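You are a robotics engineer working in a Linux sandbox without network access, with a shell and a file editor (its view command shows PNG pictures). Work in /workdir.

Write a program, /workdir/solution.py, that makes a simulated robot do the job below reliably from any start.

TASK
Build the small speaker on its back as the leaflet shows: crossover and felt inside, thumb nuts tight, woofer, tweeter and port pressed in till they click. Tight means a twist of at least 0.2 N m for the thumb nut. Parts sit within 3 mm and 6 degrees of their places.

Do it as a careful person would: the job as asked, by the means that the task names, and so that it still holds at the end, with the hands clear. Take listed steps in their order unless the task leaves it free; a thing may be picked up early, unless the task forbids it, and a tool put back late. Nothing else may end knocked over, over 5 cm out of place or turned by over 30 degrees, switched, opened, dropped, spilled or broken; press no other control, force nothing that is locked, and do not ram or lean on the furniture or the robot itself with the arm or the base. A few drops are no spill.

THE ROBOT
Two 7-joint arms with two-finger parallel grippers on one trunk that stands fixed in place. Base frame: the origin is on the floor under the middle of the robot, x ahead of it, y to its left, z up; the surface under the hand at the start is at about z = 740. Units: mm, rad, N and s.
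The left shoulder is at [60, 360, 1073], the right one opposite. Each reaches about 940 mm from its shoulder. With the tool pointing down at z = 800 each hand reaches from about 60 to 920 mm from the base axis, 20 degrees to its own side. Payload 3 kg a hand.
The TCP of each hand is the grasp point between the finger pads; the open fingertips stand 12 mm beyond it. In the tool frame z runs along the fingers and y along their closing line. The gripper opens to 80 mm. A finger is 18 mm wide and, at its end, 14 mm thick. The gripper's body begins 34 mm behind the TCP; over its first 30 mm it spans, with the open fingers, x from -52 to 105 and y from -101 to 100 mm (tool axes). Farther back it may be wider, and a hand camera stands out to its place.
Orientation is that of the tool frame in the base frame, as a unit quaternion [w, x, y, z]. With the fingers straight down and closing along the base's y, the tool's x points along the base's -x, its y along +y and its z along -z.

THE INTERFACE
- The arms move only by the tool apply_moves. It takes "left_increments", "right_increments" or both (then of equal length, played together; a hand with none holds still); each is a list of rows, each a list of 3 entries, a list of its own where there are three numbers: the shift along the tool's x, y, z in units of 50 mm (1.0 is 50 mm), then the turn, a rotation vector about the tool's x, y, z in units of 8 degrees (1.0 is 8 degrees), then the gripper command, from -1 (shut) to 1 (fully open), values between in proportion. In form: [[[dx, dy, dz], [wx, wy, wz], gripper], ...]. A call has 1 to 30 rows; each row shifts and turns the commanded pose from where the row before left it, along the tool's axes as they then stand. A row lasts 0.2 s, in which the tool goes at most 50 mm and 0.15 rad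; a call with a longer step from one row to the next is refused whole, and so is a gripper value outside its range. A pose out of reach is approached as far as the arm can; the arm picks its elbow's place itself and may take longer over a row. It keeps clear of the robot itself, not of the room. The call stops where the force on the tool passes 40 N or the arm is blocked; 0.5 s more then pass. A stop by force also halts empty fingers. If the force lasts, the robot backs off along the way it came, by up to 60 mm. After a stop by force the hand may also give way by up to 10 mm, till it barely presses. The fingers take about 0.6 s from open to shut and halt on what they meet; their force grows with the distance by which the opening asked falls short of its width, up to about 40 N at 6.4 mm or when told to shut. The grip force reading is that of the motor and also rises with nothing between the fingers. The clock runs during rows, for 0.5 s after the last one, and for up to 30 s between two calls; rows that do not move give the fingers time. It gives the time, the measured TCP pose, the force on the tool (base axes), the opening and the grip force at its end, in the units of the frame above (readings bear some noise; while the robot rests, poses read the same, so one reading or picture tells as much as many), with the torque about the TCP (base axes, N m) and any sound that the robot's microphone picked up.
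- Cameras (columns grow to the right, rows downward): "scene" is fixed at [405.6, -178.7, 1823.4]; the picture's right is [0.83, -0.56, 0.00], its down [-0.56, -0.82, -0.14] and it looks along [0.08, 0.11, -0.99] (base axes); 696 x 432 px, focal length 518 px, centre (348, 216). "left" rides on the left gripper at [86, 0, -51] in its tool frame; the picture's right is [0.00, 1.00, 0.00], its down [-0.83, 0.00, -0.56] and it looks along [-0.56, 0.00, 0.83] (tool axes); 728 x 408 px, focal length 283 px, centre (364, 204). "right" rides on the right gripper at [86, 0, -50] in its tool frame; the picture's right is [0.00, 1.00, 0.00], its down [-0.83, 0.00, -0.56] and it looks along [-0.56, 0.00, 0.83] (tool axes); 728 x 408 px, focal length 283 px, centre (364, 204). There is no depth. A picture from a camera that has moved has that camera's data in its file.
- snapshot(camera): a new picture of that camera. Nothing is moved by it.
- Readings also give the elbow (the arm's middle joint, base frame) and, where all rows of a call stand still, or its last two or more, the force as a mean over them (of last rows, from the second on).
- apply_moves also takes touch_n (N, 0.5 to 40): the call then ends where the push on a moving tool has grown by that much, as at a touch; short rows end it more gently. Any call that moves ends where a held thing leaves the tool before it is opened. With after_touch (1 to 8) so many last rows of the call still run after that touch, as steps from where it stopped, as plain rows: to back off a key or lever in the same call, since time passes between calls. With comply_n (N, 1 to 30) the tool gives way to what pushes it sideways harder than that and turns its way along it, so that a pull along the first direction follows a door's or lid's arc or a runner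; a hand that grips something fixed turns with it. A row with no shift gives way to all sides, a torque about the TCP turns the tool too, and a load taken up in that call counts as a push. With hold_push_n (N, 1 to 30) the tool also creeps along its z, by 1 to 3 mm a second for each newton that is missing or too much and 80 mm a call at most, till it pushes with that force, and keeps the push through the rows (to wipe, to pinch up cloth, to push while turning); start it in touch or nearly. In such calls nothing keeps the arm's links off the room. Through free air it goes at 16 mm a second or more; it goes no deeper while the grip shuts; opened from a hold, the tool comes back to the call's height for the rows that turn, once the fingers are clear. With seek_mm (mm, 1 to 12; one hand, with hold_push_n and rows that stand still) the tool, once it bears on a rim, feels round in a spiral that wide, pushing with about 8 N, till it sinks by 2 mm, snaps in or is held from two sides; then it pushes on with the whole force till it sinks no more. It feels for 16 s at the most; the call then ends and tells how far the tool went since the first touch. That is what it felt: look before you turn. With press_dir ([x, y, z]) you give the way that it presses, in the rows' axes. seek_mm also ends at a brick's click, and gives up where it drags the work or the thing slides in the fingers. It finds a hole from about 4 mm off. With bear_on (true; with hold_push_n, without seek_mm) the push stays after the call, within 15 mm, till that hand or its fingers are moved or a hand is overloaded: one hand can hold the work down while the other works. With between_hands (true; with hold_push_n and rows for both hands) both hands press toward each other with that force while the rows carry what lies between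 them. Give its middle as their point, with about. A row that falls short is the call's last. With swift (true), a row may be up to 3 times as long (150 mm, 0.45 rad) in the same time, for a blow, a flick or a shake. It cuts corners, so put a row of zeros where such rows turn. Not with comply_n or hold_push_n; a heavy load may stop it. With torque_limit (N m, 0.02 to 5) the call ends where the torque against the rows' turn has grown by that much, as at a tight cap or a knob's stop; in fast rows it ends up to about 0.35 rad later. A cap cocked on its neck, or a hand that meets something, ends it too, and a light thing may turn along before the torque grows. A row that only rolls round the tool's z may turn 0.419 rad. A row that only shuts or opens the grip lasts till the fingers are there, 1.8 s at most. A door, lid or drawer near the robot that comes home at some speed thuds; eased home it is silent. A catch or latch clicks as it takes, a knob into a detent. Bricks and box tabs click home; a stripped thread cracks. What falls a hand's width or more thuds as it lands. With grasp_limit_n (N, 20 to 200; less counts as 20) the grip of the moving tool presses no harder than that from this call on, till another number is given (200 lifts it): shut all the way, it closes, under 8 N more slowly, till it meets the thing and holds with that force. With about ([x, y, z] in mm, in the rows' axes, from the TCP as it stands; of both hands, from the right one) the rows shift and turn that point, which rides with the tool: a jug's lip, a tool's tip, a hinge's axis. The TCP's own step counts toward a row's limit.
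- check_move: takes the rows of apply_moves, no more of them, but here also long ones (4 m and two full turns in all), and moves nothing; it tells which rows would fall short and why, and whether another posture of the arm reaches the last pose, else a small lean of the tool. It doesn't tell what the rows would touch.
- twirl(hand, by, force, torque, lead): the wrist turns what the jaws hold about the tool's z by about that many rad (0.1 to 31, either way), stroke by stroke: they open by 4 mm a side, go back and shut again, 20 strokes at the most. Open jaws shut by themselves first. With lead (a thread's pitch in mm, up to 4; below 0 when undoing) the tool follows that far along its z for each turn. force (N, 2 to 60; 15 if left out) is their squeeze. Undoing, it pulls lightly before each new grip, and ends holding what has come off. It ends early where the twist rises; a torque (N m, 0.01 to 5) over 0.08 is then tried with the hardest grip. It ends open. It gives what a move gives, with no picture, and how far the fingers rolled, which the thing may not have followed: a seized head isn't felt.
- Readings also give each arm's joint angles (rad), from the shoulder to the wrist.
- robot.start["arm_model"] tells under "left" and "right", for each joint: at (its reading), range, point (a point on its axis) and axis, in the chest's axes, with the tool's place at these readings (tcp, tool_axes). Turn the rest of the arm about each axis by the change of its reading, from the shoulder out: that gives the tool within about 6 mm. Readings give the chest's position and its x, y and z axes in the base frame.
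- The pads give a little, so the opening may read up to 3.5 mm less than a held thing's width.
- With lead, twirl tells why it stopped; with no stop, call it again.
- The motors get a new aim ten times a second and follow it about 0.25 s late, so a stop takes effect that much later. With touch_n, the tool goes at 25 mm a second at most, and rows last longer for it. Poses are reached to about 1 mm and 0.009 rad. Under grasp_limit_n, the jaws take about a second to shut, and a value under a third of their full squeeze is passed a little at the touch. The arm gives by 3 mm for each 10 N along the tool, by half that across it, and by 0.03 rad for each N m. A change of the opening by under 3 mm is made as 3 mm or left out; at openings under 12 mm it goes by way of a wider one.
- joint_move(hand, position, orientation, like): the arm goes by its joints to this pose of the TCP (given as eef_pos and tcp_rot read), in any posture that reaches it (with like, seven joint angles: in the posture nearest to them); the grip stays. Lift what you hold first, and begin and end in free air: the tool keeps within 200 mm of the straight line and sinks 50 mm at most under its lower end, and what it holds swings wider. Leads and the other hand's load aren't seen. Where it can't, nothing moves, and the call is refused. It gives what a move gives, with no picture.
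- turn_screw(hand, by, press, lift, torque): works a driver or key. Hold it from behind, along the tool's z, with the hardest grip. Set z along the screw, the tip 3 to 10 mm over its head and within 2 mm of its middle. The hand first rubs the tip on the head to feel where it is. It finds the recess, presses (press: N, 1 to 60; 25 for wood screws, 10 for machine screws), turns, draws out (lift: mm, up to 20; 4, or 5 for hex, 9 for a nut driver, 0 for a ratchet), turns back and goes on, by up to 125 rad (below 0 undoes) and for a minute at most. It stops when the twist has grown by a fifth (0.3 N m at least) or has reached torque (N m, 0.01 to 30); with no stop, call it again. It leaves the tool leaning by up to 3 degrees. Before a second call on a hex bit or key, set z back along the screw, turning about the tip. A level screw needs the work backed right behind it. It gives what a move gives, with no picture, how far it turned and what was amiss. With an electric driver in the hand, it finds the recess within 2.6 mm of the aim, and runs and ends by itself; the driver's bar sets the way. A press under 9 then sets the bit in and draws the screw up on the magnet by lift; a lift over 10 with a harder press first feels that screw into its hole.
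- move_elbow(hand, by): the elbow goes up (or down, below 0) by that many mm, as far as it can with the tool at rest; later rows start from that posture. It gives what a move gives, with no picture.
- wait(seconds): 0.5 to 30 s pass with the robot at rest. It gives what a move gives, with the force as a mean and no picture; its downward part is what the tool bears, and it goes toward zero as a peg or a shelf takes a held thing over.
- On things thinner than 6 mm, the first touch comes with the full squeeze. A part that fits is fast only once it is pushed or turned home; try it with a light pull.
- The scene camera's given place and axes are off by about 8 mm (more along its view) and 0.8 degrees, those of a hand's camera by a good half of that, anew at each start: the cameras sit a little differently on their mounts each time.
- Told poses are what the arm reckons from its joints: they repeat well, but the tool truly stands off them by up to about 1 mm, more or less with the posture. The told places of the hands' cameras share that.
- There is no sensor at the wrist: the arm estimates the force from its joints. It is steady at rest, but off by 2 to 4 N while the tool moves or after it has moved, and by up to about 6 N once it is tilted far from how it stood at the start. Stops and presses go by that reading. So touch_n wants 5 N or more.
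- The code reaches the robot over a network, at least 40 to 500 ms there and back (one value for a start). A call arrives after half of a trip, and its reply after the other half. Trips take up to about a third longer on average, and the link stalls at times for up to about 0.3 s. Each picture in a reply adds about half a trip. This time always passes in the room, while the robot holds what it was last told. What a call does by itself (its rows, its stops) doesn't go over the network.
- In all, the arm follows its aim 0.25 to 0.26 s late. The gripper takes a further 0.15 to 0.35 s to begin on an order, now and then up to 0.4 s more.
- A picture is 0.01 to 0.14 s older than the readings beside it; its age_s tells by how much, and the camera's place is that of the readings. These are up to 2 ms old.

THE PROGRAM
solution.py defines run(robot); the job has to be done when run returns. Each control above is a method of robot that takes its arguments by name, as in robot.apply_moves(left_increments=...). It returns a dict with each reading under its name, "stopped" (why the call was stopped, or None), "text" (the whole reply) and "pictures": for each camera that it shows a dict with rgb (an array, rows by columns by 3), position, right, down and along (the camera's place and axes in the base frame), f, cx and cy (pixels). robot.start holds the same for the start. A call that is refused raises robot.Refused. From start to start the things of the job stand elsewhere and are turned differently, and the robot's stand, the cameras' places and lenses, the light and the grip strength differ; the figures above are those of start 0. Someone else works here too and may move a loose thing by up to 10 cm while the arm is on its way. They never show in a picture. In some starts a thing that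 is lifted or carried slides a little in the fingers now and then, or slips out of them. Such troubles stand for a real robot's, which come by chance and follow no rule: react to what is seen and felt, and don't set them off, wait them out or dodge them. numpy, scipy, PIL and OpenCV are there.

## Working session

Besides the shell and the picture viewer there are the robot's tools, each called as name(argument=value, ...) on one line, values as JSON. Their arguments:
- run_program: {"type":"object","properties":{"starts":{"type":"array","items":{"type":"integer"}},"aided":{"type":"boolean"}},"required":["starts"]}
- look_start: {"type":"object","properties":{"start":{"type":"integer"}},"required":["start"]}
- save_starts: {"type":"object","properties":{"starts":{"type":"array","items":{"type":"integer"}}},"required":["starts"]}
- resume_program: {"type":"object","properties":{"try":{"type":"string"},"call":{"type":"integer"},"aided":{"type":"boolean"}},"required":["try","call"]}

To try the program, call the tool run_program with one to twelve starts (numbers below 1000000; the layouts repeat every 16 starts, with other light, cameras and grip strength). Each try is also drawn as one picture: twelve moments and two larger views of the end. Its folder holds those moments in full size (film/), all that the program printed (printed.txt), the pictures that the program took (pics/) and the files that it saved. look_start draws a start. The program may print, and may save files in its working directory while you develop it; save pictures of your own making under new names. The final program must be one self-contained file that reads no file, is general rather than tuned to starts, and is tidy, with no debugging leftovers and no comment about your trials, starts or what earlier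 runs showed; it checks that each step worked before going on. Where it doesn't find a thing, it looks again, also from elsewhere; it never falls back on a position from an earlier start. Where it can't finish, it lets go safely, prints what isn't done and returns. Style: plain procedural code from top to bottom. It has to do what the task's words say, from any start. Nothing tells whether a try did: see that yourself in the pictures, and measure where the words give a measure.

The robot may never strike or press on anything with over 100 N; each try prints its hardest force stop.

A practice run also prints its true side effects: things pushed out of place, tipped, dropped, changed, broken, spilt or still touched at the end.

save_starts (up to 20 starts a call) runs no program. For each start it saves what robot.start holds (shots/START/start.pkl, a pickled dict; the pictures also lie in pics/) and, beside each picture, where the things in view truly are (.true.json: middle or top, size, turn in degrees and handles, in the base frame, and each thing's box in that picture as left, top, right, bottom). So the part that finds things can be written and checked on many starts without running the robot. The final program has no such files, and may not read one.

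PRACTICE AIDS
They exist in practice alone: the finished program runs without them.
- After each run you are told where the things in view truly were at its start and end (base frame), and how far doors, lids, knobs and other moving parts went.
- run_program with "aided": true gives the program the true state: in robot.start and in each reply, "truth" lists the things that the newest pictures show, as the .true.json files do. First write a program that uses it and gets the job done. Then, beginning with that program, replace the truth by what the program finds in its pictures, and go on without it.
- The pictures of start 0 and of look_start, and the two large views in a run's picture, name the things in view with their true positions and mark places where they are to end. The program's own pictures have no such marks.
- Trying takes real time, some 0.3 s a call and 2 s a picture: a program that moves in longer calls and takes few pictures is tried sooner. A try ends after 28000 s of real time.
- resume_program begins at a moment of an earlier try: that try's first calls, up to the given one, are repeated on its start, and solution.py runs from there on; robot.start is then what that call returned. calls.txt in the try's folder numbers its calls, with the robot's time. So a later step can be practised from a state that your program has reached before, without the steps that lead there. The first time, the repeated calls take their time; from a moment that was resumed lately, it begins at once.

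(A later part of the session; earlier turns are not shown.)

```bash
cd /workdir && ls && wc -l *.py && cat build.sh && cat a_base.py
```

```text
__pycache__
a_base.py
aid.py
b_see.py
ba.py
build.sh
c_plan.py
d_work.py
data.py
det.py
e1.py
e2.py
e3.py
e4.py
e5.py
head.py
lib.py
old
per.py
pics
plan.py
runs
shots
show.py
solution.py
start0
tmp
tools.py
vis.py
z_dev.py
   364 a_base.py
    64 aid.py
   284 b_see.py
    59 ba.py
   234 c_plan.py
   546 d_work.py
    17 data.py
    59 det.py
    46 e1.py
    16 e2.py
    27 e3.py
    26 e4.py
    32 e5.py
    61 head.py
    35 lib.py
   141 per.py
    61 plan.py
     9 show.py
  1488 solution.py
    18 tools.py
    65 vis.py
    60 z_dev.py
  3712 total
#!/bin/bash
# ./build.sh [extra.py] -> dev build ; ./build.sh final -> stripped
if [ "$1" = final ]; then cat a_base.py b_see.py c_plan.py d_work.py | grep -v '#dev$' > solution.py
else cat a_base.py b_see.py c_plan.py d_work.py z_dev.py $1 > solution.py; fi
python -m pyflakes solution.py 2>/dev/null || python -m py_compile solution.py; wc -l solution.py
"""Builds the small speaker: crossover, felt, baffle, four thumb nuts, port, woofer and tweeter.

A pose is [x, y, z, yaw, lean along x, lean along y], in mm and degrees. For a hand it gives the TCP, with the
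fingers straight down at no lean. For a thing it gives the middle of its foot, standing upright at no lean.
"""
from itertools import permutations

import cv2
import numpy as np
from scipy.optimize import least_squares
from scipy.spatial.transform import Rotation as Rot
import pickle  #dev
np.set_printoptions(precision=1, suppress=True, linewidth=200)  #dev

TABLE = 740.0
DOWN = np.diag([-1.0, 1.0, -1.0])
SHOULDER = {'left': np.array([60.0, 360, 1073]), 'right': np.array([60.0, -360, 1073])}
PARK = {'left': [430, 380, 1050], 'right': [570, -370, 1030]}
CAM_AT = {'left': np.array([86.1, 0.1, -49.8]), 'right': np.array([86.1, -0.2, -50.8])}
CAM_AXES = Rot.from_euler('zy', [90, -34.12], degrees=True).as_matrix()

STATE = {}    # the robot, its last reply and the part in hand
AT = {}       # each hand's commanded pose
GAP = {}      # each hand's commanded opening
MOUNT = {}    # how each hand camera sits on its mount
TONE = {}     # each hand camera's black level and colour of the table
THINGS = []   # the speaker and all that is loose: name, pose x, and whether that pose is in doubt
FITTED = []   # names of the parts that are in the speaker
TURNED = {}   # how far the nut on each stud has been turned


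# ---------------------------------------------------------------- shapes
# A shape is (x, y, half length in x, half length in y, corner radius); a solid adds its foot and top.

def disc(radius, x=0, y=0):
    return x, y, 0, 0, radius


BOX = (0, 0, 62, 98, 0)
STUDS = [(47, 83), (-47, -83), (-47, 83), (47, -83)]
SOLIDS = {
    'nut': [disc(12.3) + (4, 14), disc(7) + (0, 4)],
    'port': [disc(15.5) + (28, 36), disc(10) + (0, 28)],
    'tweeter': [disc(21) + (16, 24), disc(14) + (0, 16)],
    'woofer': [disc(29) + (30, 38), disc(19.5) + (0, 30)],
    'crossover': [(0, 0, 35, 22, 0, 0, 1.6), disc(12) + (1.6, 28), (0, 17, 12, 3, 0, 1.6, 7), (0, -17, 12, 3, 0, 1.6, 7)],
    'felt': [(0, 0, 25, 30, 3, 0, 26)],
    'baffle': [BOX + (0, 9)],
    'cabinet': [BOX + (0, 12), (0, 104, 25, 6, 0, 20, 55)] + [(x, 0, 4, 98, 0, 0, 78) for x in (58, -58)]
    + [(0, y, 62, 4, 0, 0, 78) for y in (94, -94)] + [(*s, 6, 6, 0, 0, 78) for s in STUDS] + [disc(4, *s) + (78, 100) for s in STUDS],
    'speaker': [BOX + (0, 87), (0, 104, 25, 6, 0, 20, 55)] + [disc(12.3, *s) + (87, 101) for s in STUDS],
    'rest': [(0, -21, 50, 61, 0, 0, 22)],
    'rack': [(0, 0, 95, 125, 0, 0, 22), (0, 33, 60, 62, 18, 22, 75), (0, 33, 0, 62, 22, 75, 119)],
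    'leaflet': [(0, 123 + z * 0.113, 210, 123 - z * 0.464, 0, z - 3, z) for z in range(3, 265, 3)],
}

# Edges that show in a picture: shape, height, and the side of the shape on which they show.
ALL, NEAR, FAR = 0, 1, -1
HOLES = {'woofer': disc(24.4, 0, -44), 'port': disc(11.6, 0, 12.2), 'tweeter': disc(16.5, 0, 58)}
EDGES = {
    'nut': [(disc(12.3), 14, ALL), (disc(12.3), 1, NEAR), (disc(3.2), 14, ALL)],
    'port': [(disc(15.5), 36, ALL), (disc(15.5), 27.5, NEAR), (disc(9.7), 0, NEAR)],
    'tweeter': [(disc(21), 23.5, FAR), (disc(21), 16, NEAR), (disc(15), 0, NEAR)],
    'woofer': [(disc(28.6), 38, FAR), (disc(29), 29.5, NEAR), (disc(24.3), 38, ALL), (disc(19.6), 37, ALL)],
    'crossover': [((0, 0, 35, 22, 0), 1.6, FAR), ((0, 0, 35, 22, 0), 0.5, NEAR), (disc(12.3), 27.4, ALL),
                  (disc(2.2, 27), 1, ALL), (disc(2.2, -27), 1, ALL)],
    'felt': [((0, 0, 27.2, 32.2, 0), 24.6, FAR), ((0, 0, 27.2, 32.2, 0), 1.2, NEAR)],
    'baffle': [(BOX, 9, FAR), (BOX, 0, NEAR)] + [(hole, z, side) for hole in HOLES.values() for z, side in ((9, NEAR), (0, FAR))],
    'cabinet': [(BOX, 77.6, ALL), (BOX, 2.4, NEAR), ((0, 0, 54, 90, 0), 77.6, ALL),
                (disc(4.5, 27, 46), 16, NEAR), (disc(4.5, -27, 46), 16, NEAR)],
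}
WIRED_EDGES = EDGES['cabinet'][:3] + [((0, 46, 35, 22, 0), 17, ALL), (disc(12.3, 0, 46), 43.4, ALL)]

# Radius and height of the rims of the round parts, from foot to top, and their tilt when they lie on their side.
PROFILES = {'nut': [(3, 0), (7, 0), (7, 4), (12.3, 4), (12.3, 14), (3, 14)],
            'port': [(8, 0), (10.2, 0), (10.2, 28), (15.5, 28), (15.5, 36), (12, 36)],
            'tweeter': [(15, 0), (15, 16), (21, 16), (21, 24), (8, 24)],
            'woofer': [(19.5, 0), (23.5, 30), (29, 30), (29, 38), (24.3, 38), (19.6, 38)]}
LYING = {'nut': 90, 'port': 79, 'tweeter': 69, 'woofer': 72}

# Colours that tell a thing: tint, height, shape, band of distances from the shape's edge, weight.
LOOKS = {
    'nut': [('yellow', 14, disc(12), -7, 0, 0.7), ('yellow', 2, disc(10), -5, 0, 0.3), ('yellow', 10, disc(12), 5, 13, -1)],
    'port': [('red', 36, disc(15), -5, 0, 0.7), ('red', 10, disc(8), -9, 0, 0.3), ('red', 30, disc(15), 6, 16, -1)],
    'tweeter': [('grey', 22, disc(20), -8, 0, 1), ('grey', 20, disc(21), 6, 16, -1)],
    'woofer': [('yellow', 38, disc(28), -4, 0, 0.5), ('yellow', 33, disc(18), -10, 0, 0.6),
               ('yellow', 38, disc(22), -2, 1, -0.1), ('yellow', 34, disc(29), 6, 16, -1)],
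    'upturned woofer': [('yellow', 8, disc(29), -5, 0, 1), ('yellow', 8, disc(29), 6, 16, -1), ('yellow', 38, disc(17), -99, 0, -0.5)],
    'crossover': [('green', 1, (0, 0, 35, 22, 0), -8, 0, 1.5), ('green', 1, (0, 0, 35, 22, 0), 3, 11, -1)],
    'felt': [('white', z, (0, 0, 28, 33, 0), *band) for z in (0, 26) for band in ((-12, 0, 0.7), (3, 13, -0.7))],
    'baffle': [('grey', 9, BOX, -14, 0, 1), ('grey', 9, BOX, 4, 16, -0.6),
               ('grey', 4, disc(18, 0, -44), -99, 0, -0.2), ('grey', 9, disc(25, 0, -44), 1, 9, 0.1),
               ('grey', 4, disc(11, 0, 58), -99, 0, -0.1), ('grey', 9, disc(17, 0, 58), 1, 9, 0.1)],
    'cabinet': [('brown', z, BOX, *band) for z in (2, 78) for band in ((-12, 0, 0.8), (3, 15, -0.7))]
    + [('white', 16, disc(5, x, y), -9, 0, y / 400) for x in (27, -27) for y in (46, -46)],
    'rack': [('brown', 10, (0, 0, 95, 125, 0), -12, 0, 1.6), ('brown', 10, (0, 0, 95, 125, 0), 6, 20, -1.6)],
    'leaflet': [('white', 8, (0, 5, 206, 3, 0), -9, 0, 0.6), ('white', 0, (0, -12, 206, 8, 0), -9, 0, -0.6)]
    + [('white', z, (s * x, z * 0.577, 6, 6, 0), -9, 0, w) for z in (10, 60, 110) for s in (1, -1) for x, w in ((203, 0.1), (217, -0.1))],
}

# The turn after which a thing looks the same again; round things are not listed.
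PERIOD = {'crossover': 180, 'felt': 180, 'baffle': 360, 'cabinet': 360}

# Grips: height of the TCP over the foot for fitting, height of the gripped waist, opening, width held.
GRIPS = {'crossover': (30, 22, 45, 23.4), 'felt': (28, 15, 76, 55.0), 'baffle': (6, 6, 78, 60.6), 'nut': (14.5, 10, 45, 23.3),
         'port': (42, 32, 50, 29.1), 'woofer': (44, 34, 78, 56.4), 'tweeter': (30, 20, 62, 40.5)}

# Where each part's foot ends, in the cabinet's frame.
SEATS = {'crossover': (0, 46, 16), 'felt': (0, -44, 12), 'baffle': (0, 0, 78),
         'port': (0, 12.2, 59), 'woofer': (0, -44, 57), 'tweeter': (0, 58, 71)}

THREAD = 2115   # how far a nut surely turns before it seats


# ---------------------------------------------------------------- geometry

def turn(vector):
    return Rot.from_rotvec(np.radians(vector)).as_matrix()


def wrap(angle, period=360):
    return (angle + period / 2) % period - period / 2


def ramp(value, zero, one):
    return np.clip((value - zero) / (one - zero), 0, 1)


def unit(vectors):
    return vectors / (np.linalg.norm(vectors, axis=-1, keepdims=True) + 1e-9)


def pose(position, yaw=0.0):
    return np.r_[position, yaw, 0, 0].astype(float)


def at_height(q, z):
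    return np.r_[q[:2], z, q[3:]]


def tilt(q):
    return np.hypot(q[..., 4], q[..., 5])


def attitude(q):
    return turn(q[..., [5, 4, 3]] * [1, -1, 0]) @ turn(q[..., 3:4] * [0, 0, 1])


def axes(q):
    return attitude(q) @ DOWN


def as_pose(position, rotation, near):
    """The pose with this attitude whose yaw lies within half a turn of near."""
    up = rotation[..., 2]
    lean = -unit(up[..., :2]) * np.degrees(np.arctan2(np.hypot(up[..., :1], up[..., 1:2]), up[..., 2:]))
    upright = turn(lean[..., [1, 0, 0]] * [-1, 1, 0]) @ rotation
    yaw = near + wrap(np.degrees(np.arctan2(upright[..., 1, 0], upright[..., 0, 0])) - near)
    return np.concatenate([position, yaw[..., None], lean], -1)


def place(x, points):
    return np.asarray(points, float) @ attitude(x).T + x[:3]


def carried(q, before, after):
    """The pose q, taken along by something that moves from before to after."""
    spin = attitude(after) @ attitude(before).T
    position = after[..., :3] + (spin @ (q[..., :3, None] - before[:3, None]))[..., 0]
    return as_pose(position, spin @ attitude(q), q[..., 3] + after[..., 3] - before[3])


def apart(a, b):
    return np.linalg.norm(a[..., :2] - b[..., :2], axis=-1)


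def grid(x0, x1, y0, y1, z, step):
    return np.stack(np.meshgrid(np.arange(x0, x1, step), np.arange(y0, y1, step), [z], indexing='ij'), -1)[:, :, 0]


def contour(shape, z, step=3.0):
    """Points on the sides of a rectangle or a circle, and their outward normals."""
    x, y, hx, hy, r = shape
    if hx:
        points, normals = [], []
        for n, out, along in (((1, 0), hx, hy), ((-1, 0), hx, hy), ((0, 1), hy, hx), ((0, -1), hy, hx)):
            t = np.linspace(1.5 - along, along - 1.5, int(np.clip(2 * along / step, 2, 24)))
            points.append(np.multiply(n, out + r) + np.outer(t, (-n[1], n[0])))
            normals.append([n] * len(t))
        points, normals = np.vstack(points), np.vstack(normals)
    else:
        a = np.linspace(0, 2 * np.pi, int(np.clip(9 * r / step, 12, 48)), endpoint=False)
        normals = np.c_[np.cos(a), np.sin(a)]
        points = normals * r
    return np.c_[points + [x, y], np.full(len(points), z)], np.c_[normals, np.zeros(len(points))]


def rim(shape, z):
    """The corners of a polygon round a shape."""
    x, y, hx, hy, r = shape
    a = np.radians(np.arange(7.5, 360, 15))
    return np.c_[x + np.sign(np.cos(a)) * hx + r * np.cos(a), y + np.sign(np.sin(a)) * hy + r * np.sin(a), np.full(24, z)]


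def corners(name, x):
    return place(x, np.vstack([rim(s[:5], z) for s in SOLIDS[name] for z in s[5:]]))


def footprint(name, x):
    """The outline of each of a thing's solids seen from above, at the height of its top."""
    for s in SOLIDS[name]:
        points = place(x, np.vstack([rim(s[:5], z) for z in s[5:]]))
        hull = cv2.convexHull(points[:, :2].astype(np.float32))[:, 0]
        yield np.c_[hull, np.full(len(hull), points[:, 2].max())]


def outside(shape, points):
    """Level distance of points from a shape's edge, negative within it."""
    x, y, hx, hy, r = shape
    a, b = abs(points[..., 0] - x) - hx, abs(points[..., 1] - y) - hy
    return np.hypot(np.maximum(a, 0), np.maximum(b, 0)) + np.minimum(np.maximum(a, b), 0) - r


def cheapest(cost, low, high, count):
    """The row of numbers within bounds that costs least, by a random search that closes in."""
    dice = np.random.default_rng(0)
    choices = dice.uniform(low, high, (count, len(low)))
    for spread in 0.1, 0.07, 0.05, 0.03, 0.02, 0.01, 0.01:
        leaders = choices[np.argsort(cost(choices))[:20]]
        followers = np.repeat(leaders, 15, 0) + dice.normal(0, spread, (300, len(low))) * np.subtract(high, low)
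        choices = np.vstack([leaders, np.clip(followers, low, high)])
    return leaders[0]


# ---------------------------------------------------------------- moving

def other(hand):
    return 'left' if hand == 'right' else 'right'


def reading(hand, what):
    return STATE['reply'][f'{hand}_{what}']


def measured(hand):
    tool = Rot.from_quat(np.roll(reading(hand, 'tcp_rot'), -1)).as_matrix()
    return as_pose(np.array(reading(hand, 'eef_pos')), tool @ DOWN, AT[hand][3] if hand in AT else 0)


def play(hand, rows, **options):
    """Runs rows of (shift, turn) in mm and degrees; returns why they stopped, or None."""
    rows = [[[float(v) / 50 for v in shift], [float(v) / 8 for v in spin], GAP[hand] / 40 - 1] for shift, spin in rows]
    for i in range(0, len(rows), 30):
        STATE['reply'] = STATE['robot'].apply_moves(**{hand + '_increments': rows[i:i + 30]}, **options)
        trace(hand, len(rows), options)  #dev
        sounds = ' '.join(line for line in STATE['reply']['text'].split('\n') if line.startswith('heard'))
        STATE['clicked'] |= 'snap' in sounds or 'click' in sounds
        if STATE['reply']['stopped']:
            break
    return STATE['reply']['stopped']


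def arrive(hand, q, stopped):
    """Notes where the hand is after a move to q; returns why it didn't get there, or None."""
    off = np.linalg.norm(measured(hand)[:3] - q[:3]) > 4
    AT[hand] = measured(hand) if stopped or off else np.array(q, float)
    return stopped or ('out of reach' if off and 'out of reach' in STATE['reply']['text'] else None)


def go(hand, *path, step=40.0, **options):
    """Moves straight through the given poses; returns why it stopped, or None."""
    rows, a = [], AT[hand]
    for b in path:
        d = b - a
        n = max(1, int(np.ceil(max(np.linalg.norm(d[:3]) / step, (abs(d[3]) + tilt(d)) / 8))))
        for i in range(n):
            here, there = axes(a + d * i / n), axes(a + d * (i + 1) / n)
            rows.append((here.T @ d[:3] / n, np.degrees(Rot.from_matrix(here.T @ there).as_rotvec())))
        a = b
    return arrive(hand, a, play(hand, rows, **options))


def need(condition, trouble):
    if not condition:
        raise RuntimeError(trouble)


def move(hand, *path, **options):
    """A move that has to get through."""
    stopped = go(hand, *path, **options)
    need(not stopped, f'a move of the {hand} hand ended early: {stopped}')


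def wrist(q):
    return q[..., :3] - 207 * axes(q)[..., 2]


def bearing(hand, point):
    return np.degrees(np.arctan2(point[..., 1] - SHOULDER[hand][1], point[..., 0] - SHOULDER[hand][0]))


def travel(hand, *path):
    """Moves through free air, then brings the elbow back over the arm: it wanders aside, toward the wall."""
    stopped = go(hand, *path)
    q, joints = path[-1], np.array(reading(hand, 'joint angles'))
    need(not stopped or stopped == 'out of reach' and min(q[2], AT[hand][2]) > 990, f'the {hand} hand did not get through: {stopped}')
    ahead = np.radians(bearing(hand, wrist(q))) * (1 if hand == 'right' else -1)
    if stopped or abs(joints[0] - ahead) > 0.2:
        joints[[0, 2]] = ahead, 0
        try:
            STATE['reply'] = STATE['robot'].joint_move(hand=hand, position=q[:3].tolist(), like=joints.tolist(),
                                                       orientation=np.roll(Rot.from_matrix(axes(q)).as_quat(), 1).tolist())
            trace(hand, 0, 'joint')  #dev
            need(not arrive(hand, q, STATE['reply']['stopped']), f'the {hand} elbow met something')
        except STATE['robot'].Refused as reason:
            need(not stopped, f'the {hand} hand did not get through: {reason}')


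def roll(hand, yaw, rate, **options):
    n = max(1, int(np.ceil(abs(yaw - AT[hand][3]) / rate)))
    rows = [((0, 0, 0), (0, 0, (AT[hand][3] - yaw) / n))] * n
    return arrive(hand, np.r_[AT[hand][:3], yaw, AT[hand][4:]], play(hand, rows, **options))


def stay(hand, rows=1, **options):
    return play(hand, [((0, 0, 0), (0, 0, 0))] * rows, **options)


def grip(hand, gap):
    GAP[hand] = gap
    arrive(hand, AT[hand], stay(hand))
    return reading(hand, 'grip_width')


def lower(hand, z, slack=3, touch=9):
    """Goes down gently to z or to a touch; returns whether it came within slack of z.
    The force reading drifts, so a touch higher up counts only when it comes twice at one height."""
    last = np.inf
    while True:
        stopped = go(hand, at_height(AT[hand], z), step=5, touch_n=touch) or ''
        reached = measured(hand)[2]
        if reached < z + slack or reached > last - 3 or 'as was asked' not in stopped:
            return reached < z + slack
        last = reached
        move(hand, at_height(AT[hand], reached + 4))


def descend(hand, z, slack=3):
    need(lower(hand, z, slack), f"the {hand} hand did not get down: {STATE['reply']['stopped']}")


def rise(hand):
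    """Goes straight up to where the hand and its load pass over everything but the leaflets."""
    z = 900 + 1.5 * tilt(AT[hand])
    if AT[hand][2] < z:
        move(hand, at_height(AT[hand], z), step=20)


def park(hand):
    rise(hand)
    if np.linalg.norm(AT[hand] - pose(PARK[hand])) > 20:
        travel(hand, at_height(AT[hand], max(AT[hand][2], 1000)), pose(PARK[hand]))
```

```bash
cd /workdir && cat z_dev.py
```

```text
DEBUG = []
DEV = dict(true=[], keep=[], elbow=0, tries=5)
TNAME={'speaker cabinet':'cabinet','crossover board':'crossover','felt block':'felt','baffle board':'baffle','woofer':'woofer','tweeter':'tweeter','port tube':'port','thumb nut':'nut','leaflet':'leaflet'}
def note(*a): print('%6.1f' % STATE['reply']['clock'], *a, file=open('log.txt', 'a'))
def extra(): return [l for l in STATE['reply']['text'].split('\n') if not l.startswith(('left_', 'right_', 'chest', 'clock', 'truth', 'right joints', 'left joints'))]
def trace(hand, n, options):
    r = STATE['reply']
    print('%6.1f' % r['clock'], hand, n, options, measured(hand), 'F', r[hand + '_force'], 'T', r[hand + '_wrist_torque'], 'w', r[hand + '_grip_width'], r[hand + '_finger_force'], 'elb', r[hand + '_elbow'], r[hand + '_joint angles'], r['stopped'], extra(), file=open('trace.txt', 'a'))
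    DEV['elbow'] = min(DEV['elbow'], r['right_elbow'][1])
    if r['right_elbow'][1] < -400: note('   ELBOW', r['right_elbow'], measured('right'))
    watch(r)
    if any(w in l for l in extra() for w in ('heard', 'leant', 'left the', 'out of reach', 'blocked')): note('   EXTRA', hand, extra())
def keep(hand, reply):
    watch(reply)
    for t in reply.get('truth') or []:
        if t['name'] in TNAME:
            n = TNAME[t['name']]; x = pose([*t['centre'][:2], t['foot_top_z'][0]], t['yaw'])
            if n == 'cabinet': x[:3] = place(x, np.array([0, -6., 0]))
            DEV['true'] = [o for o in DEV['true'] if not (o[0] == n and (n != 'nut' or apart(o[1], x) < 20))] + [(n, x, t['tilt'], np.array(t['centre'], float))]
    DEV['keep'].append(dict(hand=hand, clock=STATE['reply']['clock'], at=AT[hand].copy(), gap=reading(hand, 'grip_width'), truth=reply.get('truth'), fitted=list(FITTED), things=[dict(t) for t in THINGS]))
    note('   pic', len(DEV['keep']) - 1, hand, AT[hand])
    dump()
def off_truth(name, x):
    c = [o for o in DEV['true'] if o[0] == name]
    if not c: return ''
    o = min(c, key=lambda o: np.linalg.norm(o[1][:3] - x[:3])); h = max(s[6] for s in SOLIDS[name]) / 2; d = (x - o[1])[:4]; d[3] = wrap(d[3], PERIOD.get(name, 1e-3))
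    if name != 'cabinet': d[:3] = place(x, (0, 0, h)) - o[3]
    return f'{d} tilt {o[2]}'
def report(): return ''
def dump():
    pickle.dump(dict(keep=DEV['keep'], mount=MOUNT, tone=TONE), open('keep.pkl', 'wb'))
def dev_steps(steps): return steps

def nut_truth():
    T = STATE['reply'].get('truth') or []; p = measured('right')
    n = [t for t in T if t['name'] == 'thumb nut' and apart(np.array(t['centre']), p) < 20]; b = [t for t in T if t['name'] == 'baffle board']
    if not n or not b: return ''
    return 'nut %s foot %s | baffle %s yaw %s | rel %s' % (np.array(n[0]['centre'][:2]) - p[:2], n[0]['foot_top_z'][0], b[0]['centre'][:2], b[0]['yaw'], wrap(n[0]['yaw'] - b[0]['yaw']))

def watch(r):
    last = DEV.setdefault('last', {}); held = STATE.get('held')
    seen = []
    for t in r.get('truth') or []:
        c = np.array(t['centre'], float); n = t['name']
        same = [k for k in last if k[0] == n and k not in seen]
        k = min(same, key=lambda k: np.linalg.norm(last[k][0] - c)) if same else None
        if k is not None and np.linalg.norm(last[k][0] - c) > 12 and len(same) + sum(s[0] == n for s in seen) < {'thumb nut': 4, 'leaflet': 2, 'control knob': 9, 'short glass valve': 9, 'transformer module': 9, 'metal valve': 9, 'tall glass valve': 9}.get(n, 1): k = None
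        if k is None: k = (n, sum(kk[0] == n for kk in last)); last[k] = (c, t['yaw'], t.get('tilt', 0))
        seen.append(k)
        near = [h for h in SHOULDER if np.linalg.norm(measured(h)[:3] - c) < 50]
        if held and TNAME.get(n) == held['thing']['name'] and near:
            q = measured(held['hand']); rel = np.r_[(c - q[:3]) @ axes(q), wrap(t['yaw'] - q[3]), t.get('tilt', 0)]
            if 'rel' in held and (np.linalg.norm(rel[:3] - held['rel'][:3]) > 1.9 or abs(wrap(rel[3] - held['rel'][3])) > 2 or abs(rel[4] - held['rel'][4]) > 2):
                note('   SLID', n, rel - held['rel'], 'tilt', rel[4], 'at', q); held['rel'] = rel
            held.setdefault('rel', rel)
        elif (np.linalg.norm(last[k][0] - c) > 6 or abs(t.get('tilt', 0) - last[k][2]) > 5) and not near:
            note('   MOVED', n, last[k][0], '->', c, 'yaw', last[k][1], t['yaw'], 'tilt', t.get('tilt'), 'hands', measured('left')[:3], measured('right')[:3])
        last[k] = (c, t['yaw'], t.get('tilt', 0))
```

```bash
cd /workdir && cat b_see.py
```

```text
# ---------------------------------------------------------------- cameras

def project(view, points):
    q = (points - view['p']) @ view['R']
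    return q[..., :2] / np.maximum(q[..., 2:], 1.0) * view['f'] + view['c']


def sample(image, uv):
    flat = np.asarray(uv, np.float32).reshape(-1, 2)
    rows = np.zeros((-(-len(flat) // 1024) * 1024, 2), np.float32)
    rows[:len(flat)] = flat
    out = cv2.remap(image, rows.reshape(-1, 1024, 2), None, cv2.INTER_LINEAR, borderMode=cv2.BORDER_REPLICATE)
    return out.reshape((-1,) + image.shape[2:])[:len(flat)].reshape(uv.shape[:-1] + image.shape[2:])


def smooth(picture):
    return cv2.GaussianBlur(picture['rgb'].astype(np.float32), (0, 0), 0.8)


def edge_normals(view, points, tangents):
    uv = project(view, points)
    along = unit(project(view, points + 0.1 * tangents) - uv)
    return uv, along, along[..., ::-1] * [-1, 1]


def nearest_edges(view, points, tangents, span):
    """The strongest edge within span pixels across each model point: its place, normal and weight."""
    uv, along, across = edge_normals(view, points, tangents)
    s = np.arange(-span - 1, span + 1.01, 0.25)
    line = uv[:, None] + across[:, None] * s[:, None]
    profile = sum(sample(view['image'], line + k * along[:, None]) for k in (-1, 0, 1)) / 3
    slope = np.linalg.norm(profile[:, 6:] - profile[:, :-6], axis=2)
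    i = slope[:, 1:-1].argmax(1) + 1
    a, b, c = (slope[np.arange(len(uv)), i + k] for k in (-1, 0, 1))
    offset = s[i + 3] + np.clip((a - c) / np.minimum(a - 2 * b + c, -1e-6), -1, 1) / 8
    peak = (b >= a) & (b >= c) & (b > 5)
    return uv + across * offset[:, None], across, peak * np.minimum(b / 20, 1)


def mounted(hand, mount, picture):
    """A hand camera in its tool's frame."""
    skew = turn(mount[3:])
    return dict(p=skew @ (CAM_AT[hand] + mount[:3]), R=skew @ CAM_AXES, f=picture['f'],
                c=np.array([picture['cx'], picture['cy']]) - 0.5)


def calibrate(hand, pictures):
    """Finds how the camera sits on its mount from the edges of the wide open fingertips."""
    image = np.mean([smooth(p) for p in pictures], 0)
    sides = [((8.13, 2, 10.4), (8.13, 8.5, 10.4), 6), ((8.13, 9.45, 10.4), (8.13, 9.56, -5.35), 9),
             ((8.13, 7.95, -5.35), (-8.13, 7.9, -5.35), 8), ((-8.13, 8, -5.35), (-8.13, 2, -5.35), 6)]
    points = np.vstack([a + np.outer(np.linspace(0.15, 0.85, n), np.subtract(b, a)) for a, b, n in sides]) + [0.6, 40, -0.5]
    tangents = np.vstack([[np.subtract(b, a) / 10] * n for a, b, n in sides])
    points, tangents = np.vstack([points, points * [1, -1, 1]]), np.vstack([tangents, tangents * [-1, 1, -1]])
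    view = mounted(hand, np.zeros(6), pictures[0])
    light = np.log(cv2.GaussianBlur(image.mean(2), (0, 0), 1) + 10)
    slope = np.dstack([cv2.Sobel(light, -1, 1, 0), cv2.Sobel(light, -1, 0, 1)])
    steps = np.arange(-15, 15.1, 0.75)
    shifts = np.stack(np.meshgrid(steps, steps, steps), -1).reshape(-1, 1, 3)
    contrast = (sample(slope, project(view, points - shifts)) * edge_normals(view, points, tangents)[2]).sum(2)
    mount = np.r_[shifts[np.clip(contrast, -1, 1).mean(1).argmin(), 0], 0, 0, 0]
    for span in (3, 2, 1.5):
        uv, across, weight = nearest_edges(dict(mounted(hand, mount, pictures[0]), image=image), points, tangents, span)
        mount = least_squares(
            lambda m: np.r_[((project(mounted(hand, m, pictures[0]), points) - uv) * across).sum(1) * weight, m[3:] * 1.5],
            mount, loss='cauchy', f_scale=0.5).x
    MOUNT[hand] = mount


def hide(view, points):
    """Marks the part of the picture that these points enclose as not to be used."""
    points = points[(points - view['p']) @ view['R'][:, 2] > 5]
    if len(points):
        cv2.fillConvexPoly(view['open'], cv2.convexHull(project(view, points).round().astype(np.int32)), 0)


def masked(views, things):
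    """Copies of the views with these things marked as not to be used."""
    views = [dict(view, open=view['open'].copy()) for view in views]
    for view in views:
        for thing in things:
            hide(view, corners(thing['name'], thing['x']))
    return views


def as_view(hand, picture, gap):
    """A picture with its camera's true place, the tool's pose, and the fingers masked out."""
    told = Rot.from_matrix(np.array([picture['right'], picture['down'], picture['along']]).T).as_matrix()
    tool = told @ CAM_AXES.T
    tcp = np.array(picture['position']) - tool @ CAM_AT[hand]
    view = dict(mounted(hand, MOUNT[hand], picture), image=smooth(picture), tcp=tcp, tool=tool)
    view['open'] = np.pad(np.ones(np.subtract(view['image'].shape[:2], 8), np.float32), 4)
    for side in (1, -1):
        for section in (((-1, 12), (16, 12), (16, -7), (-1, -7)), ((6, -5), (18, -5), (30, -28), (17, -28))):
            hide(view, np.array([[x, side * (gap / 2 + y), z] for x in (-12, 12) for y, z in section]))
    view.update(p=tcp + tool @ view['p'], R=tool @ view['R'])
    return view


def log_colours(image, black):
    return np.log(np.maximum(image - black, 0) + 8).astype(np.float32)


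def learn_tone(hand, views):
    black = 0.85 * np.percentile([v['image'][::2, ::2] for v in views], 0.2, axis=(0, 1, 2))
    top = grid(350, 800, -430, 150, TABLE, 10)
    seen = np.vstack([sample(v['image'], project(v, top))[sample(v['open'], project(v, top)) > 0.99] for v in views])
    seen = log_colours(seen, black)
    TONE[hand] = black, np.median(seen - seen[:, 1:2], 0) + np.median(seen[:, 1])


def add_tints(hand, view):
    """Adds a map for each tint, judged against the colour of the table."""
    colour = log_colours(view['image'], TONE[hand][0]) - TONE[hand][1]
    r, b, light = colour[..., 0] - colour[..., 1], colour[..., 2] - colour[..., 1], colour.mean(2)
    view.update(yellow=ramp(-b - np.maximum(r, 0), 0.2, 0.35) * ramp(r, -0.3, -0.15),
                red=ramp(r, 0.45, 0.65),
                green=ramp(-r - b, 0.15, 0.4) * ramp(-r, 0.3, 0.5),
                grey=ramp(b - r, 0.25, 0.4) * ramp(light, 0.15, -0.1) * ramp(r, -0.6, -0.45),
                white=ramp(b - r, 0.13, 0.23) * ramp(light, -0.4, -0.1) * ramp(b - r, 0.55, 0.45),
                brown=ramp(r + 0.55 * b, 0.05, 0.13) * ramp(r, 0.65, 0.45))
    return view


def snap(hand):
    reply = STATE['robot'].snapshot(camera=hand)
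    keep(hand, reply)  #dev
    return reply['pictures'][hand]


def look(hand):
    return add_tints(hand, as_view(hand, snap(hand), reading(hand, 'grip_width')))


# ---------------------------------------------------------------- finding things

def evidence(views, tint, points):
    """How much of a tint the views show at these points."""
    total = sum(sample(np.dstack([v[tint] * v['open'], v['open']]), project(v, points)) for v in views)
    return total[..., 0] / (total[..., 1] + 0.05)


def search(name, views, area, foot, yaws, step=2.0):
    """The pose in the area (x0, x1, y0, y1) at which the colours match the thing best, and a score near 1 for a match."""
    size = max(np.hypot(abs(s[0]) + s[2], abs(s[1]) + s[3]) + s[4] + far for _, _, s, _, far, _ in LOOKS[name])
    n = int(size / step) + 1
    border = n * step
    field = grid(area[0] - border, area[1] + border, area[2] - border, area[3] + border, foot, step)
    patch = grid(-border, border + 0.1, -border, border + 0.1, 0, step)
    maps = {(tint, z): evidence(views, tint, field + [0, 0, z]) for tint, z in {layer[:2] for layer in LOOKS[name]}}
    best = (None, -np.inf)
    for yaw in yaws:
        local, kernels = patch @ turn([0, 0, yaw]), dict.fromkeys(maps, 0)
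        for tint, z, shape, near, far, weight in LOOKS[name]:
            d = outside(shape, local)
            band = ramp(d, near - step / 2, near + step / 2) * ramp(d, far + step / 2, far - step / 2)
            kernels[tint, z] = kernels[tint, z] + weight * band / band.sum()
        score = sum(cv2.matchTemplate(maps[k], kernels[k].astype(np.float32), cv2.TM_CCORR) for k in maps)
        if score.max() > best[1]:
            i, j = np.unravel_index(score.argmax(), score.shape)
            best = pose(field[i + n, j + n], yaw), score.max()
    return best


def around(x, within):
    return x[0] - within, x[0] + within + 0.1, x[1] - within, x[1] + within + 0.1


def outline(name, x, view):
    """The points of a thing's edges that show in a view, in the thing's frame, and their tangents."""
    eye = (view['p'] - x[:3]) @ attitude(x)
    found = []
    for shape, z, side in WIRED_EDGES if name == 'cabinet' and 'crossover' in FITTED else EDGES[name]:
        points, normals = contour(shape, z)
        ray = unit(eye - points)
        shows = (side * (ray * normals).sum(1) >= 0) & (sample(view['open'], project(view, place(x, points))) > 0.99)
        sight = points[:, None] + ray[:, None] * np.arange(2, 110, 2.0)[:, None]
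        for s in SOLIDS[name] if name != 'baffle' else []:
            shows &= ~((outside(s[:5], sight) < -0.8) & (sight[..., 2] > s[5] + 0.8) & (sight[..., 2] < s[6] - 0.8)).any(1)
        found.append(np.c_[points, np.cross([0, 0, 1], normals)][shows])
    return np.hsplit(np.vstack(found), 2)


def fit(name, views, guess, spans=(5, 3, 2), loose=False):
    """Refines a thing's pose on its edges, with loose also its height and lean; returns it and the share of edges that match."""
    x = np.array(guess, float)
    free = np.eye(6)[[True, True, loose, name in PERIOD, loose, loose]]
    for span in spans:
        seen = [(view, *outline(name, x, view)) for view in views]
        seen = [(view, points, *nearest_edges(view, place(x, points), tangents @ attitude(x).T, span))
                for view, points, tangents in seen if len(points) >= 12]
        if not seen:
            return x, 0.0
        weight = np.hstack([edges[-1] for edges in seen])

        def miss(y):
            return np.hstack([((project(view, place(y, points)) - uv) * across).sum(1) for view, points, uv, across, _ in seen])

        x = x + least_squares(lambda d: np.r_[miss(x + d @ free) * weight, d * 0.1], np.zeros(len(free)), loss='cauchy', f_scale=span / 4).x @ free
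    return x, np.mean((abs(miss(x)) < 1.2) & (weight > 0.3))


def find(name, view, guess, within=24):
    """The pose of a thing that should be about at guess, or None."""
    yaws = guess[3] + np.arange(-30, 31, 3) if name in PERIOD else [guess[3]]
    rough, score = search(name, [view], around(guess, within), guess[2], yaws)
    stayed, moved = fit(name, [view], guess, (8, 5, 3, 2)), fit(name, [view], np.r_[rough[:4], guess[4:]])
    x, match = stayed if stayed[1] > moved[1] - 0.1 else moved
    note('find', name, x[:4], 'from guess', (x - guess)[:4], 'score %.2f match %.2f' % (score, match), 'err', off_truth(name, x))  #dev
    return x if match > 0.28 and score + match > 0.68 and apart(x, guess) < within - 2 else None


def flat_pose(name, views, guess):
    """The pose of a flat part that may lie at any height and somewhat aslant."""
    yaws = np.arange(0, PERIOD[name], 6)
    levels = [search(name, views, around(guess, 45), foot, yaws, 3) for foot in np.arange(TABLE, TABLE + 101, 11)]
    starts = [x + [0, 0, 0, 0, *lean] for x, _ in sorted(levels, key=lambda level: -level[1])[:3]
              for lean in ((0, 0), (13, 0), (-13, 0), (0, 13), (0, -13))]
    return max((fit(name, views, x, (10, 6, 3, 2), loose=True) for x in starts), key=lambda result: result[1])[0]


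def round_outline(name, x, view):
    """Points on the rims and flanks of a round part that show in a view, and their tangents."""
    radii, heights = np.array(PROFILES[name]).T
    eye = (view['p'] - x[:3]) @ attitude(x)
    points, normals = map(np.vstack, zip(*[contour(disc(r), z) for r, z in PROFILES[name]]))
    levels = np.arange(1, heights[-1], 2.0)
    flank = np.outer(np.interp(levels, heights, radii), unit(np.cross([0, 0, 1], eye))) + np.outer(levels, [0, 0, 1])
    points = np.vstack([points, flank, flank * [-1, -1, 1]])
    tangents = np.vstack([np.cross([0, 0, 1], normals), np.tile([0, 0, 1], (2 * len(levels), 1))])
    sight = points[:, None] + unit(eye - points)[:, None] * np.arange(1, 60.0)[:, None]
    shows = (np.hypot(sight[..., 0], sight[..., 1]) > np.interp(sight[..., 2], heights, radii, 0, 0) - 0.4).all(1)
    return place(x, points[shows]), tangents[shows] @ attitude(x).T


def edge_directions(view, centre):
    """For the pixels round a centre, cosine and sine of twice the angle across their edge, near 1 in size on a clear one."""
    colour = np.log(view['image'] + 15)
    u, v = cv2.Sobel(colour, -1, 1, 0) / 8, cv2.Sobel(colour, -1, 0, 1) / 8
    strongest = cv2.dilate((u * u + v * v).sum(2), np.ones((3, 3))) + 0.001
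    field = np.dstack([(u * u - v * v).sum(2), 2 * (u * v).sum(2)]) * (view['open'] / strongest)[..., None]
    return sample(field, centre + np.dstack(np.meshgrid(np.arange(-140, 141), np.arange(-140, 141))))


def round_pose(name, views, guess):
    """The pose of a round part that may lie any way up, by trying its outline in many attitudes, or None."""
    middle = np.array([0, 0, PROFILES[name][-1][1] / 2])
    leans = [(0, 0), (180, 0)] + [(tip * np.cos(a), tip * np.sin(a)) for tip in (35, LYING[name], 135) for a in np.radians(range(0, 360, 12))]
    shifts = np.stack([grid(-40, 41, -40, 41, z, 1.5) for z in range(-21, 22, 3)]).reshape(-1, 3)
    centres = [project(view, guess[:3] + middle).round() for view in views]
    fields = [edge_directions(view, centre) for view, centre in zip(views, centres)]
    best = (-0.1, None)
    for lean in leans:
        x = np.r_[guess[:3], 0, lean]
        x[:3] += np.r_[(guess[:3] - place(x, middle))[:2], guess[2] - corners(name, x)[:, 2].min()]
        lowest = guess[2] + shifts[:, 2] - TABLE
        score = -10 * (lowest < -4) - 0.03 * (lowest > 4) - 0.04 * (round(tilt(x)) in (35, 135))
        for view, field, centre in zip(views, fields, centres):
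            uv, _, across = edge_normals(view, *round_outline(name, x, view))
            column, row = np.round(uv - project(view, place(x, middle)) + 70).astype(int).clip(0, 140).T
            template = np.zeros((141, 141, 2), np.float32)
            np.add.at(template, (row, column), np.c_[across[:, 0] ** 2 - across[:, 1] ** 2, 2 * across[:, 0] * across[:, 1]])
            match = cv2.dilate(cv2.matchTemplate(field, template, cv2.TM_CCORR), np.ones((5, 5))) - 0.3 * len(uv)
            score = score + sample(match, project(view, place(x, middle) + shifts) - centre + 70) / (25 * middle[2])
        best = max(best, (score.max(), x + pose(shifts[score.argmax()])), key=lambda option: option[0])
        DEBUG.append((score.max(), round(tilt(x))))  #dev
    return best[1]


def swivel(before, after, x, stud):
    """How far the speaker at x has turned clockwise about a stud between two views."""
    pivot = pose(place(x, (*stud, 87)))
    points = place(x, grid(-66, 66, -102, 102, 87, 1.5).reshape(-1, 3))
    points = points[abs(apart(points, pivot) - 70) < 40] - pivot[:3]

    def seen(view, angle):
        uv = project(view, place(pose(pivot[:3], -angle), points))
        return np.where(sample(view['open'], uv) > 0.99, np.log(sample(view['image'], uv).mean(1) + 10), np.nan)

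    angles = np.arange(-4, 10, 0.5)
    changes = seen(before, 0) - np.array([seen(after, angle) for angle in angles])
    return angles[np.nanmean(abs(changes - np.nanmedian(changes, 1, keepdims=True)), 1).argmin()]
```

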